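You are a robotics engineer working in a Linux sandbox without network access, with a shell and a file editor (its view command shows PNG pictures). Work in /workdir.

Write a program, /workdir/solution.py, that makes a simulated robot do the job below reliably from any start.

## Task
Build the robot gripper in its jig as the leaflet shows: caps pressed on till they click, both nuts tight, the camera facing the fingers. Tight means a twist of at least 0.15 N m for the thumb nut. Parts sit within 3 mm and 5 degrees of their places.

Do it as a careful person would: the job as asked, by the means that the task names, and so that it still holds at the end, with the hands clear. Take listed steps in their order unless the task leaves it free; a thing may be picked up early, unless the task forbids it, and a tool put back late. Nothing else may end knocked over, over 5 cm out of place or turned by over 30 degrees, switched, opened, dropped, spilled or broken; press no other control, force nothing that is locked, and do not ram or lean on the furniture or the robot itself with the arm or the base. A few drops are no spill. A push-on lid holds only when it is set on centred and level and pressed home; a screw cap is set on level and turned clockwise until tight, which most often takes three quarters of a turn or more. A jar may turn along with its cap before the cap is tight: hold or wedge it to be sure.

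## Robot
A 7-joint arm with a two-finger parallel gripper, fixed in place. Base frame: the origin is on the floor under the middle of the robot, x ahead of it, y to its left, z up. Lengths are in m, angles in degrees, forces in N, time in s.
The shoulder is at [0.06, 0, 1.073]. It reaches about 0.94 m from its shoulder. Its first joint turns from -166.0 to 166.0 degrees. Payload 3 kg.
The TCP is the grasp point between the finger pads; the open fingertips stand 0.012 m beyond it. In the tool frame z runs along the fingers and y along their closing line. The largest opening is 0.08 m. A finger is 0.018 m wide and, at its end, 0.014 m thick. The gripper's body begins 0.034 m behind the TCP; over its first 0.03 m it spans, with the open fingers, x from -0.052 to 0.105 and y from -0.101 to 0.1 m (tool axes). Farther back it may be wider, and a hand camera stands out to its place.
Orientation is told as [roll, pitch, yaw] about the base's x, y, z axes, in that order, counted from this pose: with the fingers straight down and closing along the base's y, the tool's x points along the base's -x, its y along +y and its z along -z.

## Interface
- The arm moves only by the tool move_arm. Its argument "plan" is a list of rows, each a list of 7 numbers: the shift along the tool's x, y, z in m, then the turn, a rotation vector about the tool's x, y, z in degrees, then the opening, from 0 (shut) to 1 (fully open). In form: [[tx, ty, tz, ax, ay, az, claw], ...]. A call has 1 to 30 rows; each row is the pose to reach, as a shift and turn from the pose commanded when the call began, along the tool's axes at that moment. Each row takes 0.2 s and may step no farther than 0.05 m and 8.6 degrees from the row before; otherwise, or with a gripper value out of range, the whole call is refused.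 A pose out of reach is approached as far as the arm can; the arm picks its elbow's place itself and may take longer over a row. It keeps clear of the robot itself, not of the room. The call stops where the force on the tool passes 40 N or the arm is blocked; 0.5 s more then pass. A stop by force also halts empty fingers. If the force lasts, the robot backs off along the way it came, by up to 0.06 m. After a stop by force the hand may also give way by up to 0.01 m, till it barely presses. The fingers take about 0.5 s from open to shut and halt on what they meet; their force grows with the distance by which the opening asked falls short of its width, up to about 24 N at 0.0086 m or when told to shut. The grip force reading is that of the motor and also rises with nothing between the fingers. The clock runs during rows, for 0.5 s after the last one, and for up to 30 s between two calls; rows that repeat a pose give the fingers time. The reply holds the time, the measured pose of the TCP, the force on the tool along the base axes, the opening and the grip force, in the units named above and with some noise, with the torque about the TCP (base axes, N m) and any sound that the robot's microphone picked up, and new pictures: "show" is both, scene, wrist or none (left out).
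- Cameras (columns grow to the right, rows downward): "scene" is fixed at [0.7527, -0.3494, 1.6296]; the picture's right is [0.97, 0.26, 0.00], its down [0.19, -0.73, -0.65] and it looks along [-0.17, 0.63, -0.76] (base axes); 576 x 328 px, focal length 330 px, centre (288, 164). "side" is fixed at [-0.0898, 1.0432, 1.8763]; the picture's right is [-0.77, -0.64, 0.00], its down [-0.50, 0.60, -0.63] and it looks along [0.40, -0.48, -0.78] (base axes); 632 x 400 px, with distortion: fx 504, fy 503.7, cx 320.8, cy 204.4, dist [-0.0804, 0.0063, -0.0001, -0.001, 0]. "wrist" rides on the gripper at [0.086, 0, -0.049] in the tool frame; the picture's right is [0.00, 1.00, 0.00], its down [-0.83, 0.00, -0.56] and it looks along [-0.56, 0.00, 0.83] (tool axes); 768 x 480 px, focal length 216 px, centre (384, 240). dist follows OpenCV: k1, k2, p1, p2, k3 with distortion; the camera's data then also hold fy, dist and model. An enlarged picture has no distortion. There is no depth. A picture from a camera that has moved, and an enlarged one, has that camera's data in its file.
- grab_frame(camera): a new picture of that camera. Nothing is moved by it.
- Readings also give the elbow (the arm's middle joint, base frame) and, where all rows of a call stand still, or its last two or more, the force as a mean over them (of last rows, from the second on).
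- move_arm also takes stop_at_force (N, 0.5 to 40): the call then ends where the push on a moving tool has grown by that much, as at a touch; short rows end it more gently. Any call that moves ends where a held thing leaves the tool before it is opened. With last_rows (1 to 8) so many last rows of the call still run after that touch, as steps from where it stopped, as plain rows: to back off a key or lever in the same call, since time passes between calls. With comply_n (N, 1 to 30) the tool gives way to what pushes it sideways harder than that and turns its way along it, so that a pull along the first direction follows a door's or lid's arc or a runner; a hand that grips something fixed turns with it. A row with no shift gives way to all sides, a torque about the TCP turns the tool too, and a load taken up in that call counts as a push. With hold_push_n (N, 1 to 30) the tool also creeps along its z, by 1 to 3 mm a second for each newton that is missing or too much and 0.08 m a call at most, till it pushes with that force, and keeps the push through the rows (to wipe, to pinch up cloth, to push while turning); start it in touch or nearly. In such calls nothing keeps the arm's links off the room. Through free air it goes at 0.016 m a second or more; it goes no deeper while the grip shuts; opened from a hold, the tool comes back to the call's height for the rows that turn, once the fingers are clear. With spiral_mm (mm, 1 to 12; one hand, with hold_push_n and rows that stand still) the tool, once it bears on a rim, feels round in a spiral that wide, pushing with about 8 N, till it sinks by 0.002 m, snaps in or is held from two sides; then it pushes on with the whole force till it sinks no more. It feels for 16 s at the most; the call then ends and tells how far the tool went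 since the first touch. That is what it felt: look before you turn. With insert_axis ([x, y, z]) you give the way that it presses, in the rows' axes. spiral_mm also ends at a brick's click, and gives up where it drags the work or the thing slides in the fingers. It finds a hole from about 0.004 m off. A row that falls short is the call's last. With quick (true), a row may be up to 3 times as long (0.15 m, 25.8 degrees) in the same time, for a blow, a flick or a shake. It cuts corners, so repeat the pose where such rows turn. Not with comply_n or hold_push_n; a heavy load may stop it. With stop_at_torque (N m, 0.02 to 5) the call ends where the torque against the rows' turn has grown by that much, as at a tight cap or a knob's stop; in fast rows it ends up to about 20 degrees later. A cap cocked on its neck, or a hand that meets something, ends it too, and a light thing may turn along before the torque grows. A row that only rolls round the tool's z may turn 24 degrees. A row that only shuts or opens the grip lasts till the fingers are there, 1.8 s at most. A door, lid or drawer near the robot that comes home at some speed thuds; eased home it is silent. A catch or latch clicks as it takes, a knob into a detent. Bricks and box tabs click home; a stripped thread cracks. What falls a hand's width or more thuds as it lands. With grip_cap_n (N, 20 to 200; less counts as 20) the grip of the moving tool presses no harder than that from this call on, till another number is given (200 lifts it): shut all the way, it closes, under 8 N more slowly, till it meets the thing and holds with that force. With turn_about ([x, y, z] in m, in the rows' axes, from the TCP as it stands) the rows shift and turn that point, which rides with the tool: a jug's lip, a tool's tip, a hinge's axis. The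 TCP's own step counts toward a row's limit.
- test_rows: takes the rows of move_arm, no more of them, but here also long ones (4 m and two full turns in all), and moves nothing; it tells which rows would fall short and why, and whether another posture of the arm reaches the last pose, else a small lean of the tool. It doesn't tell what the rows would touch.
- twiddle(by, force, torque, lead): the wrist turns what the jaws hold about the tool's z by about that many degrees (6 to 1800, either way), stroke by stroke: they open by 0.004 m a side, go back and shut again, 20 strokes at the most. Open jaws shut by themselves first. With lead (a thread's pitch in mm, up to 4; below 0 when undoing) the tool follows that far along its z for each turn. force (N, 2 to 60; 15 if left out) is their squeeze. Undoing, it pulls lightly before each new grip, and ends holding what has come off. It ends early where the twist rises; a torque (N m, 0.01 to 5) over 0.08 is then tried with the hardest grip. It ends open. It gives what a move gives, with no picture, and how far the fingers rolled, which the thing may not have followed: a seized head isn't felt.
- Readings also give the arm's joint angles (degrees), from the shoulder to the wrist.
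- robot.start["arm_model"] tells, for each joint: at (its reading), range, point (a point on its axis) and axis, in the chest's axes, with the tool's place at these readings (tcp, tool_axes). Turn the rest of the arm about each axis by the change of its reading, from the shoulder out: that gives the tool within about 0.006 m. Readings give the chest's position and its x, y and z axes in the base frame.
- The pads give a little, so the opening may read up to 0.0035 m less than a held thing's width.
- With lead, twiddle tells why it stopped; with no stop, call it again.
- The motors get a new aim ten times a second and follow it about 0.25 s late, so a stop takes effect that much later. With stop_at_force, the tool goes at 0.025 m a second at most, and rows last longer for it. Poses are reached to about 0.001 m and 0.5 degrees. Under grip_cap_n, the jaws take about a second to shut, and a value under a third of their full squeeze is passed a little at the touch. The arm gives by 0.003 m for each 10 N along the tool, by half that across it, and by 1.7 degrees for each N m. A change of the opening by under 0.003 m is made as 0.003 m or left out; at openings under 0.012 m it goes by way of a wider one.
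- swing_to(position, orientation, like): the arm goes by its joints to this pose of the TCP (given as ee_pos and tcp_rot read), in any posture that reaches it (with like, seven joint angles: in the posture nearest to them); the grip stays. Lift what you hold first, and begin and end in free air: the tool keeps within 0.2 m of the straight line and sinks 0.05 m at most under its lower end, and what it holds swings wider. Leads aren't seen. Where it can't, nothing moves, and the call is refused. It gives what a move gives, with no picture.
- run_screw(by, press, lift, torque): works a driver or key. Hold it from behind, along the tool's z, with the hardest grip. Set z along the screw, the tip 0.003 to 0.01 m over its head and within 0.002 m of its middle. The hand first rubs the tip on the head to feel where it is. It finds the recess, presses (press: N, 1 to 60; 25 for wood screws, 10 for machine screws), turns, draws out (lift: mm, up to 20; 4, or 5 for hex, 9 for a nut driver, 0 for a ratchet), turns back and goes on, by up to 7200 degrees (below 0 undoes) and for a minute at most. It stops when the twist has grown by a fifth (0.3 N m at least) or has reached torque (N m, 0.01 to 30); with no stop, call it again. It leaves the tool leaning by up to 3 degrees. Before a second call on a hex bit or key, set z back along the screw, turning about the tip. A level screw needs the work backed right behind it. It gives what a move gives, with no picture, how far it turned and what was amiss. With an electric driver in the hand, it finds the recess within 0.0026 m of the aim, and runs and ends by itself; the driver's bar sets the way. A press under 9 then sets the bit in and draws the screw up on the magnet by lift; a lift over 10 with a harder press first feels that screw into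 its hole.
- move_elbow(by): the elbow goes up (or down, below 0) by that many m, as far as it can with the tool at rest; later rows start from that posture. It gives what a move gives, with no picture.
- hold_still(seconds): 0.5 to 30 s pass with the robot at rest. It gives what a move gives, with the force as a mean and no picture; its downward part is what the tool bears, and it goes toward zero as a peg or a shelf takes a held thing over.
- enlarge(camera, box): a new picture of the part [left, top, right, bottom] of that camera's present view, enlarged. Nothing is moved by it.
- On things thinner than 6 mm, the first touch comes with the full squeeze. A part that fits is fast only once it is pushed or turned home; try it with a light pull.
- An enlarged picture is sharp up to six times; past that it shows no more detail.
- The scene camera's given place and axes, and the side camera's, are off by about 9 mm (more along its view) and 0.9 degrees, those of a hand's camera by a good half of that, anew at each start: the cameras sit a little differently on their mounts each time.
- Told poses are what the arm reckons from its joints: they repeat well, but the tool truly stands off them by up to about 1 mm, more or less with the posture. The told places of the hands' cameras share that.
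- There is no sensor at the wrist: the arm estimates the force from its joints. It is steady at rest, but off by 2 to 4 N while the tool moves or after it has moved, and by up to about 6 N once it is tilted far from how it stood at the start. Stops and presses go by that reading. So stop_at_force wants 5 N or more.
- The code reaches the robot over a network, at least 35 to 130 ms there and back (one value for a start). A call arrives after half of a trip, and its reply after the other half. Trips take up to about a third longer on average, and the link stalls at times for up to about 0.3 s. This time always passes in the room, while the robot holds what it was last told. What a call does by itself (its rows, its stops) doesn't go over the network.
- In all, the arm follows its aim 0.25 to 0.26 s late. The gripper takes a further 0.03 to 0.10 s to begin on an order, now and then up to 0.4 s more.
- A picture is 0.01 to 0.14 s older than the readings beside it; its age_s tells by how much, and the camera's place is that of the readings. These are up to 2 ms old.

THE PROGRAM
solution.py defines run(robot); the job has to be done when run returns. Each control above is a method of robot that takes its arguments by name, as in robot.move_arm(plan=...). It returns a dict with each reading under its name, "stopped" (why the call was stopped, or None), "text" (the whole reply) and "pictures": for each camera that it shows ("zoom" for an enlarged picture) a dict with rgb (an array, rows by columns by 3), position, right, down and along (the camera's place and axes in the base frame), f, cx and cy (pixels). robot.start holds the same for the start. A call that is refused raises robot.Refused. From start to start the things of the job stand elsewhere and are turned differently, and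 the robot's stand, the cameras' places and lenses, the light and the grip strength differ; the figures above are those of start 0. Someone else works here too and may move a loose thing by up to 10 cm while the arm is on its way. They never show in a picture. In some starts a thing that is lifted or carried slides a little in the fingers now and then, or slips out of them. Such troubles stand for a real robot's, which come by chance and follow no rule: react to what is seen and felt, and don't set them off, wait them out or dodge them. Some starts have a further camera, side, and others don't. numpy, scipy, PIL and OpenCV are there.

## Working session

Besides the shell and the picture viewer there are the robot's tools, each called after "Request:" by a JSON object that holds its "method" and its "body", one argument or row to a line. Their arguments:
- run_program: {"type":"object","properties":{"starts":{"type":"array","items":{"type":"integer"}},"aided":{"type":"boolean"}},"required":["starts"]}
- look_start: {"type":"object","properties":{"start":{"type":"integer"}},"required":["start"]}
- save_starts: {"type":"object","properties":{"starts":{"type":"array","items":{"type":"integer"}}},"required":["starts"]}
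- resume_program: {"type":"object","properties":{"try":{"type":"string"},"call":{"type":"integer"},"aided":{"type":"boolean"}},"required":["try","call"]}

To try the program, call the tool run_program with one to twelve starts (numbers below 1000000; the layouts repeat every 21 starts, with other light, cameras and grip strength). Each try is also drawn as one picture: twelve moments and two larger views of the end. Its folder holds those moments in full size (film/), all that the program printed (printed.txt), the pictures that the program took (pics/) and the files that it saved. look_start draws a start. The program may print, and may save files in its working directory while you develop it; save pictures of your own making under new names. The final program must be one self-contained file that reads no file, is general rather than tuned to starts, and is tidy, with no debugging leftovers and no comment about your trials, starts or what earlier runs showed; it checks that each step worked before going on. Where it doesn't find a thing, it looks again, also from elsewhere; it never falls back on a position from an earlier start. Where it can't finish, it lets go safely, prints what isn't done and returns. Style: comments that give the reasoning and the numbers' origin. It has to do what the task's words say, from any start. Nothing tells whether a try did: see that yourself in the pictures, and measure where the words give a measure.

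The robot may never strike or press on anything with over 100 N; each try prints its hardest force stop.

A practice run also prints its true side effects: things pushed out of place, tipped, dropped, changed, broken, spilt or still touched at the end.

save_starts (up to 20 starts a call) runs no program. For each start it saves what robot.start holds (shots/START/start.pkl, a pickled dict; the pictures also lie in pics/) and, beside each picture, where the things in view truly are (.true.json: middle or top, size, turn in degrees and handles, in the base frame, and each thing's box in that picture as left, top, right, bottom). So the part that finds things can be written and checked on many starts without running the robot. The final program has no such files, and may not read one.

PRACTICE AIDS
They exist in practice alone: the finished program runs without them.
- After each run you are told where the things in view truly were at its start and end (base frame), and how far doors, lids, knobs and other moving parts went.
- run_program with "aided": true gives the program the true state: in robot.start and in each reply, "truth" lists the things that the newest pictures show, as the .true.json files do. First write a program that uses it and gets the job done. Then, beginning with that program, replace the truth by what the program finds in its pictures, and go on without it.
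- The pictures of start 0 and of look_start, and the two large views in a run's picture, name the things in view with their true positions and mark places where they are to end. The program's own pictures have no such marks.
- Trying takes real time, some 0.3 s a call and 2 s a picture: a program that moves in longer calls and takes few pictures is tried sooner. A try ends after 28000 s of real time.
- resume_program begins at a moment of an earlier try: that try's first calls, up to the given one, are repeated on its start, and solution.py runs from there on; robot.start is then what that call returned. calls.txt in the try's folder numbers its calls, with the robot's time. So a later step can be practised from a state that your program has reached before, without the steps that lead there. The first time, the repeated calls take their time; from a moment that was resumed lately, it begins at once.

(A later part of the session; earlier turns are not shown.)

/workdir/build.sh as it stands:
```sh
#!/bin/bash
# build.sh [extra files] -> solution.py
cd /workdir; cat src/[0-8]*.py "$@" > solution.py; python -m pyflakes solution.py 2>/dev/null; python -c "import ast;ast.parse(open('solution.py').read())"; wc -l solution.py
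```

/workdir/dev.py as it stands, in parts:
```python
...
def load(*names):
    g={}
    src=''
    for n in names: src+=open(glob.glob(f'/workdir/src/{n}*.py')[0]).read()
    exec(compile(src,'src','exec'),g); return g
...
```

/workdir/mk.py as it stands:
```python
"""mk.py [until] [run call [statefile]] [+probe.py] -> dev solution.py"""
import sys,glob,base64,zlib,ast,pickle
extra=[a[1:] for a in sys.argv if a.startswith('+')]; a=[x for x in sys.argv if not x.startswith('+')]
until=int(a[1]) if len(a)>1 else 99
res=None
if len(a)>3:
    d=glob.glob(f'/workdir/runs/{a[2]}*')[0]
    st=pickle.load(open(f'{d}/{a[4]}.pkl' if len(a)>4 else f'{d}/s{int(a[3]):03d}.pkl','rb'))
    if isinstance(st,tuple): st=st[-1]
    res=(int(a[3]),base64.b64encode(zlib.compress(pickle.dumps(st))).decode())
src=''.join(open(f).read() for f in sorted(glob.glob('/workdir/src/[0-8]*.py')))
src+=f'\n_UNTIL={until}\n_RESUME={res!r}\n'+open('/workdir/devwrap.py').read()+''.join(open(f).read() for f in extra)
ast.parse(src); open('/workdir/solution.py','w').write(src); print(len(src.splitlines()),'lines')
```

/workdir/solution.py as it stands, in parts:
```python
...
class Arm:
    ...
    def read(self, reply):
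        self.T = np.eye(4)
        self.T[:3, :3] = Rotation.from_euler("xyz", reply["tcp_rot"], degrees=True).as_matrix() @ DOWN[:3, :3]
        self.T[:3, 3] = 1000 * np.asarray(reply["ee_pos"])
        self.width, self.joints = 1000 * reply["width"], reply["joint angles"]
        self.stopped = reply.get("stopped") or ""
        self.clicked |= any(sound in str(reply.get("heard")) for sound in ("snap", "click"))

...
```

View /workdir/v/ends.png

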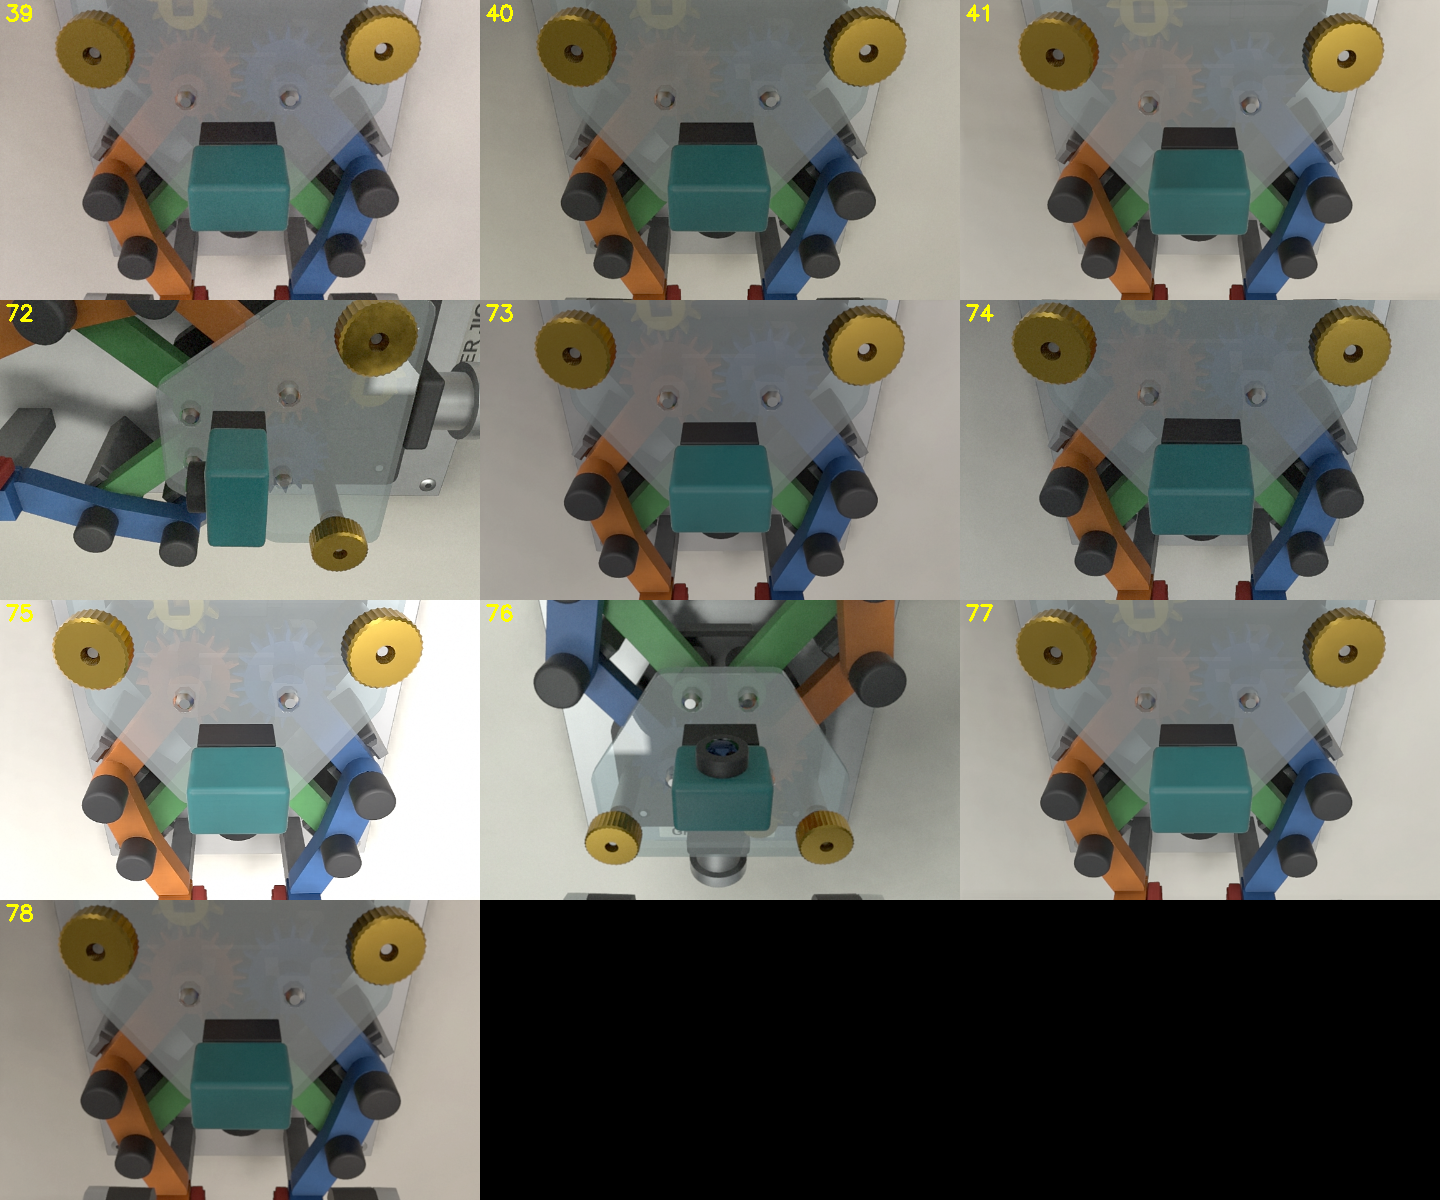

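```bash
cd /workdir && cat t43.py | head -30; cat runs/041_start74/pics/033_zoom.json | tr -d ' \n' | cut -c1-500; echo; grep -n "    def search" -A42 src/70_bench.py
```

```text
from t22 import *
d='runs/036_start51'
name,pt,ns,_,old=[c for c in cases(d) if c[2][-1]==515][0]
ps=[getpic(d,n) for n in ns]; st=ps[-1][1]; ps=[p for p,_ in ps]; jig=st['jig']; kn=known_of(st); kind=K[name]; rel=Relief(jig,kn)
views=[Colours(p,jig,kn) for p in ps]
for T in tumbled_guesses(views,rel,[],kind,apply(jig,pt))[:8]+[jig@pose(190.9,-13.8,13.8)@twist([0,0,0,180,0,0])]:
    U=inv(jig)@T; m=apply(T,kind.middle)
    f=Fit([(p,kind.shape,lambda x,k=k,v=inv(p.camera):v@shifted(about(m,twist(x)),*x[6+3*k:9+3*k])@T,p.blockers([])) for k,p in enumerate(ps)],[3,3,3,10,10,10]+[.4]*9,(3,2,1.2,.7,.45))
    print(U[:3,3],'%.0f'%tilt_of(U),[round(v.share(kind,T),2) for v in views],'%.2f %d'%(f.support,f.merit),f.x[:6])
T=about(m,twist(f.x))@T
ims=[]
for (e,place),p in zip(f.seen,ps):
    im=cv2.resize((255*(p.rgb[...,::-1]/255.)**.6).astype(np.uint8),None,fx=3,fy=3,interpolation=cv2.INTER_CUBIC); Tc=place(f.x); uv=p.pixels(apply(Tc,e.points)); ok=(e.weight>0)&(np.abs(e.misses(Tc))<.3)
    for (u,v),o,ol in zip(np.rint((uv+.5)*3).astype(int),ok,e.outline): cv2.circle(im,(u,v),2 if ol else 1,(0,255,0) if o else (0,0,255),-1)
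    c=np.rint(uv.mean(0)*3).astype(int); ims.append(im[c[1]-210:c[1]+210,c[0]-210:c[0]+210])
cv2.imwrite('v/a.png',np.hstack(ims))
{"position":[0.1467,0.6698,1.1363],"right":[-0.7011,0.7131,-0.0036],"down":[0.6387,0.6301,0.4417],"along":[0.3172,0.3074,-0.8972],"f":774.4,"cx":374.2,"cy":281.3,"age_s":0.029}

215:    def search(self, kind, spot=None):
216-        """Finds a part that has fallen or been moved; None if it isn't found.
217-
218-        It looks round a spot and over the whole bench, from three sides; the last time also at what was taken for
219-        other parts.
220-        """
221-        duds = []
222-        for (turn, least), area in itertools.product(((0, SURE), (75, SURE), (-75, 1.0)),
223-                                                     [None] if spot is None else [spot, None]):
224-            known = self.things(least=least)
225-            relief, tried = Relief(self.jig, known), []
226-            leads = [(doubt + (0 if spot is None else min(np.linalg.norm((point - spot)[:2]) / 150, 1.5))
227-                      + sum(np.linalg.norm(point - dud) < 20 for dud in duds), point)
228-                     for picture in self.survey(turn, area)
229-                     for doubt, point in find_leads(picture, relief, known, kind)]
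230-            for _, point in sorted(leads, key=lambda lead: lead[0]):
231-                if len(tried) < 2 and all(np.linalg.norm(point - other) > 25 for other in tried):
232-                    tried.append(point)
233-                    part = self.inspect(kind, point, least=least)
234-                    if part:
235-                        return part
236-            duds += tried
237-        return None
238-
239-    def measure(self, picture, others):
240-        """The poses of the jig (None) and the built parts as the arm must reckon them from where it now stands.
241-
242-        The arm errs by up to 1 mm with its posture, and each part has some 0.5 mm of play in its seat.
243-        """
244-        view, focus = inv(picture.camera), apply(self.jig, (0, 0, 50))
245-        things = {None: (JIG, self.jig), **{step: (step.kind.shape, self.jig @ step.seat) for step in self.built}}
246-
247-        def placed(step, x):
248-            T = about(focus, twist(x[:6])) @ things[step][1]
249-            k = 6 + 3 * self.built.index(step) if step else 0
250-            return T @ pose(x[k], x[k + 1], 0, x[k + 2]) if step else T
251-
252-        sights = [(picture, things[step][0], lambda x, step=step: view @ placed(step, x),
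253-                   picture.blockers([thing for key, thing in things.items() if key is not step] + others))
254-                  for step in things]
255-        play = [value for step in self.built for value in (0.7, 0.7, 1.5 * bool(step.kind.period))]
256-        spread, reaches = np.array([0.8, 0.8, 0.6, 0.1, 0.1, 0.2] + play), (3.5, 2.5, 1.8, 1.2, 0.7, 0.45)
257-        fit = Fit(sights, spread, reaches)
```

```bash
cd /workdir && cat > t48.py <<'EOF'
"""searches (wide pictures after the first survey) in run 041: the pictures before and after each"""
import glob,json,cv2,numpy as np
rows=[]
for d in sorted(glob.glob('runs/041_*')):
    P=[(int(f.split('/')[-1][:3]),json.load(open(f))) for f in sorted(glob.glob(d+'/pics/*_zoom.json'))]
    t={int(l.split()[0]):float(l.split()[1]) for l in open(d+'/calls.txt')}
    wide=[i for i,(n,j) in enumerate(P) if j['position'][2]>1.02 and n>45]
    groups=[]
    for i in wide:
        if groups and i-groups[-1][-1]<=3: groups[-1].append(i)
        else: groups.append([i])
    for gq in groups:
        a,b=gq[0],gq[-1]; print(d[-2:],[(P[i][0],round(P[i][1]['f'])) for i in range(a-2,min(b+3,len(P)))],'gap',P[a][0]-P[a-1][0],'t',t[P[a][0]])
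        row=[]
        for i in (a-2,a-1,a,b+1,b+2):
            im=cv2.imread(f'{d}/pics/{P[i][0]:03d}_zoom.png'); im=cv2.resize((255*(im/255.)**.7).astype(np.uint8),(320,200),interpolation=cv2.INTER_AREA)
            cv2.putText(im,f'{d[-2:]}:{P[i][0]}',(3,16),0,.55,(0,0,255),2); row.append(im)
        rows.append(np.hstack(row))
for k in range(0,len(rows),7): cv2.imwrite(f'v/s{k//7}.png',np.vstack(rows[k:k+7]))
print(len(rows))
EOF
python t48.py
```

```text
40 [(69, 712), (73, 885), (83, 348), (86, 597), (89, 650)] gap 10 t 197.7
40 [(401, 616), (404, 1298), (407, 328), (409, 772), (412, 836)] gap 3 t 993.6
41 [(268, 672), (271, 615), (276, 339), (279, 380), (281, 317)] gap 5 t 560.7
72 [(41, 517), (43, 764), (46, 554), (47, 787), (51, 562), (55, 351)] gap 3 t 111.7Traceback (most recent call last):
  File "/workdir/t48.py", line 13, in <module>
    a,b=gq[0],gq[-1]; print(d[-2:],[(P[i][0],round(P[i][1]['f'])) for i in range(a-2,min(b+3,len(P)))],'gap',P[a][0]-P[a-1][0],'t',t[P[a][0]])
                                                                                                                                   ~^^^^^^^^^
KeyError: 500
```

```bash
cd /workdir && ls runs/041_start72/pics | tail -8; tail -3 runs/041_start72/calls.txt; grep -n "    def survey" -A24 src/70_bench.py; sed -i "s/'t',t\[P\[a\]\[0\]\])/'z',round(P[a][1]['position'][2],2))/" t48.py; python t48.py
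```

```text
510_zoom.json
510_zoom.png
513_zoom.json
513_zoom.png
517_zoom.json
517_zoom.png
525_zoom.json
525_zoom.png
469 1286.3 s move_arm
470 1286.3 s enlarge
471 1290.0 s move_arm
138:    def survey(self, turn=0.0, spot=None):
139-        """Pictures from above: one of what is round a spot, or else eight of the whole bench."""
140-        if spot is not None:
141-            foot = np.r_[spot[:2], self.jig[2, 3]]
142-            self.travel(overhead(foot + (0, 0, 240), azimuth(foot) + 30 + turn), 80)
143-            yield self.arm.look(around(foot, 170))
144-            return
145-        for x in (-420, -140, 140, 420):
146-            self.travel(overhead(apply(self.jig, (x, 35, 340)), yaw_of(self.jig) + 90 + turn), 80)
147-            for near, far in ((-205, 70), (-10, 265)):
148-                yield self.arm.look(apply(self.jig, level(rect(x - 190, x + 190, near, far), 0)))
149-
150-    def review(self, picture):
151-        """Brings the list of the parts that stand on the table up to date with what a picture shows."""
152-        def in_view(part):
153-            points = apply(inv(picture.camera) @ part.T, part.kind.shape.points[::8])
154-            hidden = [shape.hides(inv(T)[:3, 3], apply(inv(T), points), 0)
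155-                      for shape, T in picture.blockers(self.things(part))]
156-            return picture.inside(picture.pixels(points), 4).all() and np.any(hidden, axis=0).mean() < 0.2
157-
158-        def rated(score, kind, T):           # a part that is still where it was keeps its better score
159-            there = [part.score for part in due if part.kind is kind and np.abs(part.T - T).max() < 4
160-                     and abs(wrap(yaw_of(part.T) - yaw_of(T), kind.period or 1)) < 8]
161-            return Loose(max([score] + there) if score > 0.25 else score, kind, T)
162-
40 [(69, 712), (73, 885), (83, 348), (86, 597), (89, 650)] gap 10 z 1.04
40 [(401, 616), (404, 1298), (407, 328), (409, 772), (412, 836)] gap 3 z 1.04
41 [(268, 672), (271, 615), (276, 339), (279, 380), (281, 317)] gap 5 z 1.04
72 [(41, 517), (43, 764), (46, 554), (47, 787), (51, 562), (55, 351)] gap 3 z 1.14
72 [(489, 722), (491, 896), (500, 365), (502, 765), (504, 797)] gap 9 z 1.04
74 [(112, 787), (116, 970), (122, 329), (124, 423), (128, 516)] gap 6 z 1.04
74 [(134, 916), (137, 826), (143, 329), (145, 509), (148, 639)] gap 6 z 1.04
74 [(397, 827), (401, 1298), (406, 323), (408, 730), (410, 781)] gap 5 z 1.04
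75 [(110, 805), (113, 1229), (117, 366), (119, 1054), (122, 879)] gap 4 z 1.04
76 [(206, 730), (210, 633), (219, 404), (221, 558), (223, 617)] gap 9 z 1.04
78 [(44, 787), (47, 660), (58, 335), (60, 366), (63, 454)] gap 11 z 1.04
78 [(202, 774), (206, 746), (215, 335), (217, 986), (219, 1149)] gap 9 z 1.04
78 [(371, 718), (374, 1278), (379, 330), (381, 767), (383, 774)] gap 5 z 1.04
78 [(452, 677), (455, 1298), (460, 332), (462, 860), (464, 830)] gap 5 z 1.04
14
```

View /workdir/v/s0.png

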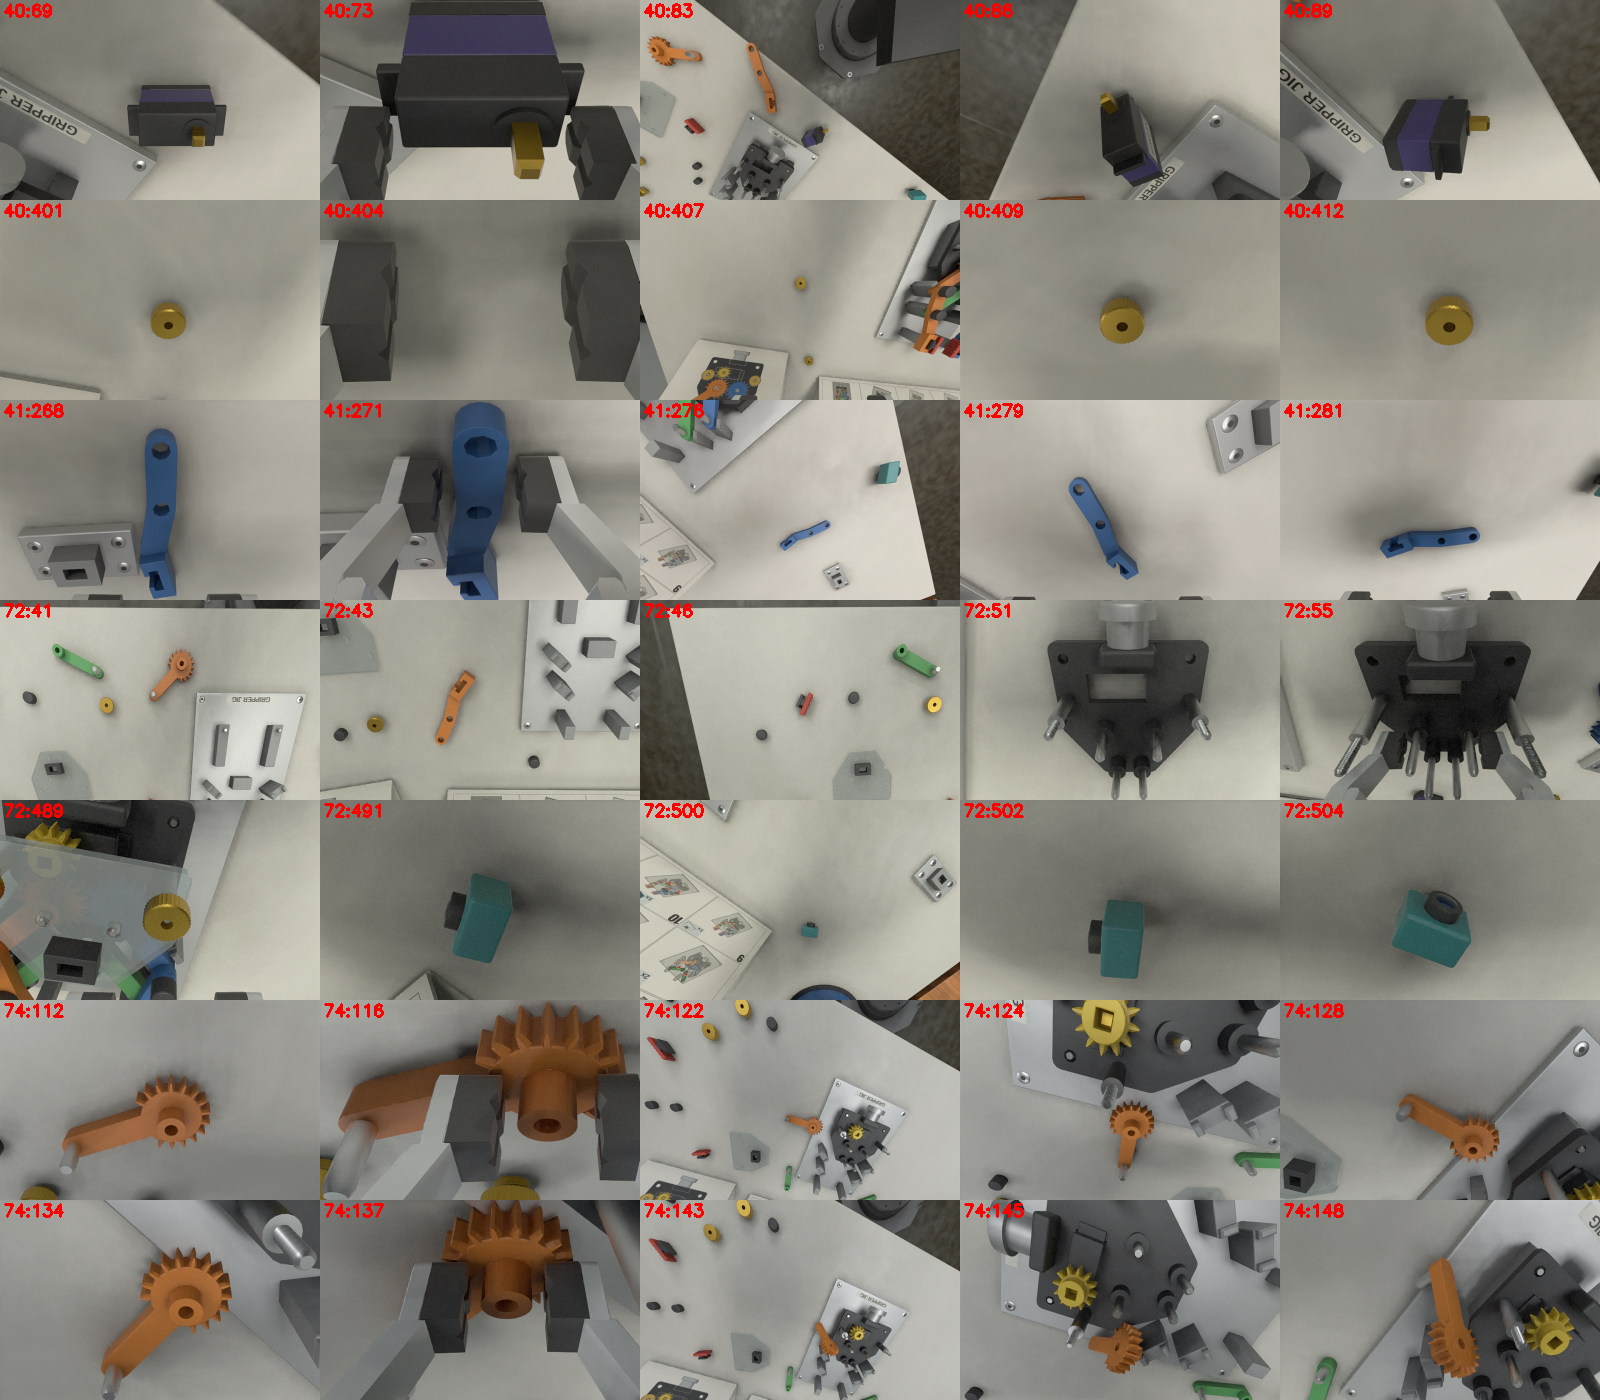

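View /workdir/v/s1.png

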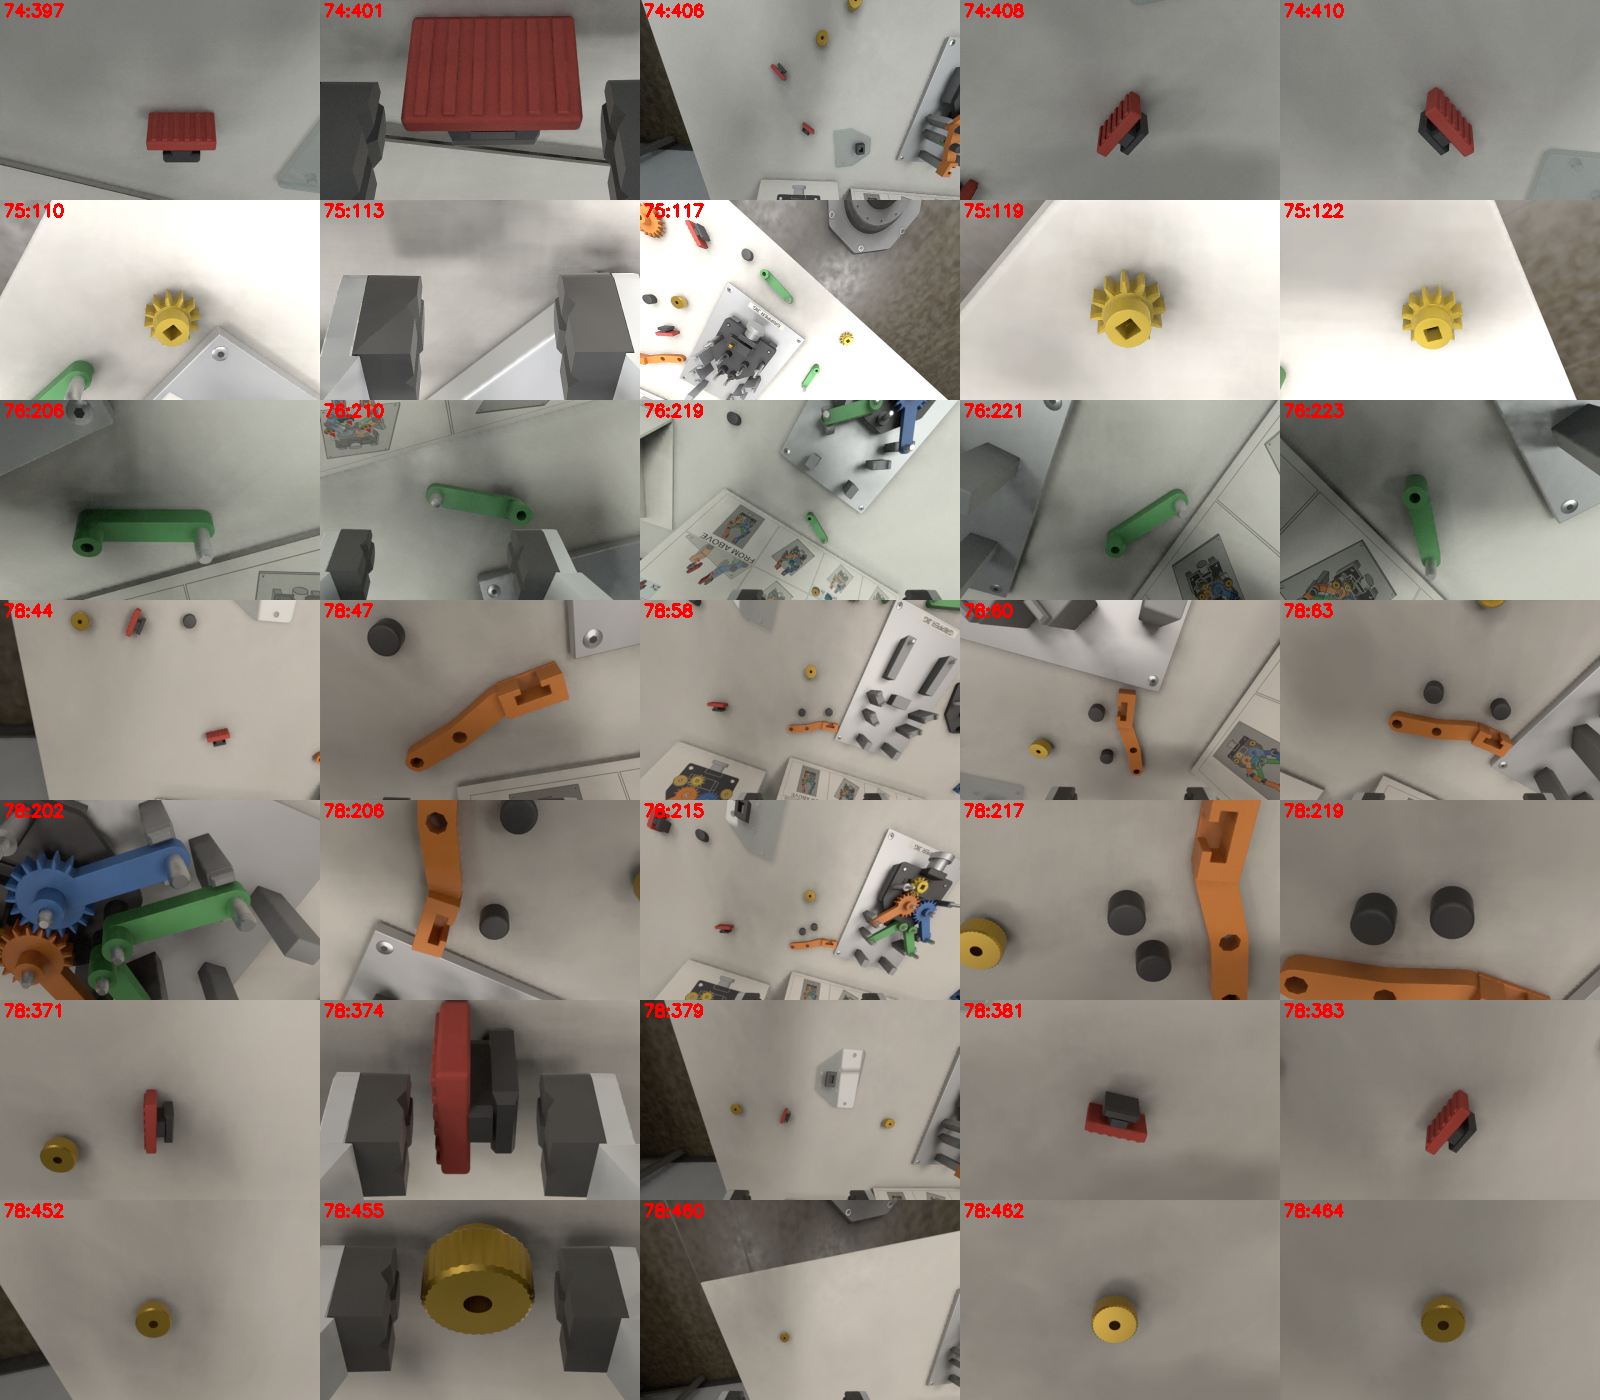

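```bash
cd /workdir && for d in runs/041_*; do echo $d $(wc -l < $d/calls.txt) $(ls $d/pics | tail -1); done; grep -n "test_rows" solution.py
```

```text
runs/041_start39 408 460_zoom.png
runs/041_start40 451 506_zoom.png
runs/041_start41 474 528_zoom.png
runs/041_start72 471 525_zoom.png
runs/041_start73 413 465_zoom.png
runs/041_start74 497 552_zoom.png
runs/041_start75 456 511_zoom.png
runs/041_start76 491 546_zoom.png
runs/041_start77 384 432_zoom.png
runs/041_start78 460 513_zoom.png
```

```bash
cd /workdir && grep -h -B3 "passed its limit" runs/03[0-9]_*/log.txt | grep -v "fit sup\|TEXT" | cut -c1-215 | tail -24; python mk.py
```

```text
[310 1034]     look f=778
[310 1034] < refit orange finger 1.00 [ 161.1 -117.    -1.3   19.6    0.2] . . -> orange finger 1.00 [ 161.2 -117.1   -1.1   19.6    0.2] cpu 0.0
[311 1037]     move_arm 1  t719 [492.6 271.6 759.6] [ -0.2  14.9 -25.4] F [ 0.4 -0.9 -0.4] w32.9 g37 J [ -2  36  29 126 -10  32  59] STOP stopped in row 1: the force on the tool passed its limit at 40 N (the reading
2312 lines
```

Request:
{"method": "run_program", "body": {
  "starts": [74],
  "aided": true
}}

```text
start 74: the program ran to its end; ended at 1225 s after 445 calls; force stops 0; side effects: none; picture: runs/042_start74/film.png
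truly, at the start (base frame, m): gripper frame middle [0.343, 0.561, 0.764], turned -32.0 degrees; servo middle [0.27, 0.447, 0.76], turned -99.0 degrees; pinion middle [0.377, 0.713, 0.744], turned -78.0 degrees; gear link middle [0.319, 0.777, 0.748], turned 162.0 degrees; guide link middle [0.494, 0.621, 0.748], turned -176.0 degrees; finger middle [0.149, 0.771, 0.743], turned -95.0 degrees; finger pad middle [0.81, 0.315, 0.745], turned 71.0 degrees; gear link middle [0.613, 0.212, 0.748], turned -146.0 degrees; guide link middle [0.659, 0.459, 0.748], turned -122.0 degrees; finger middle [0.86, 0.121, 0.743], turned -53.0 degrees; finger pad middle [0.722, 0.131, 0.745], turned -179.0 degrees; cover middle [0.71, 0.361, 0.745], turned 58.0 degrees; wrist camera middle [0.098, 0.623, 0.753], turned 96.0 degrees; pin cap middle [0.785, 0.211, 0.741], turned -154.0 degrees; pin cap middle [0.536, 0.175, 0.741], turned 28.0 degrees; pin cap middle [0.826, 0.188, 0.741], turned 117.0 degrees
truly, at the end (base frame, m): gripper frame middle [0.465, 0.407, 0.796], turned -45.0 degrees; servo middle [0.462, 0.393, 0.774], turned -45.0 degrees; pinion middle [0.469, 0.386, 0.798], turned -135.0 degrees; gear link middle [0.467, 0.454, 0.802], turned 85.0 degrees; guide link middle [0.497, 0.479, 0.802], turned 85.0 degrees; finger middle [0.51, 0.513, 0.807], turned -45.0 degrees; finger pad middle [0.584, 0.492, 0.812], turned -45.0 degrees; gear link middle [0.511, 0.41, 0.802], turned 6.0 degrees; guide link middle [0.536, 0.44, 0.802], turned 6.0 degrees; finger middle [0.57, 0.453, 0.807], turned -45.0 degrees; finger pad middle [0.548, 0.526, 0.812], turned 135.0 degrees; cover middle [0.479, 0.421, 0.819], turned -45.0 degrees; wrist camera middle [0.492,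 0.434, 0.835], turned -45.0 degrees; pin cap middle [0.563, 0.443, 0.815], turned -129.0 degrees; pin cap middle [0.545, 0.413, 0.815], turned 52.0 degrees; pin cap middle [0.5, 0.506, 0.815], turned 153.0 degrees
The gripper is built.
built 19 calls 445 real 2108 s cpu 67 rss 369
```

```bash
cd /workdir && ./build.sh && md5sum solution.py runs/041_start39/solution.py runs/041_start78/solution.py && python -c "import ast;ast.parse(open('solution.py').read());print('parses')" && grep -n "open(\|pickle\|truth\|DEV\|_log\|start [0-9]" solution.py; grep -n "print(" solution.py
```

```text
2181 solution.py
2cf1afb1ecf0958c5b2784b2977095e3  solution.py
2cf1afb1ecf0958c5b2784b2977095e3  runs/041_start39/solution.py
2cf1afb1ecf0958c5b2784b2977095e3  runs/041_start78/solution.py
parses
2178:        print("Stopped:", reason)
2181:    print("Not done: " + ", ".join(left) if left else "The gripper is built.")
```

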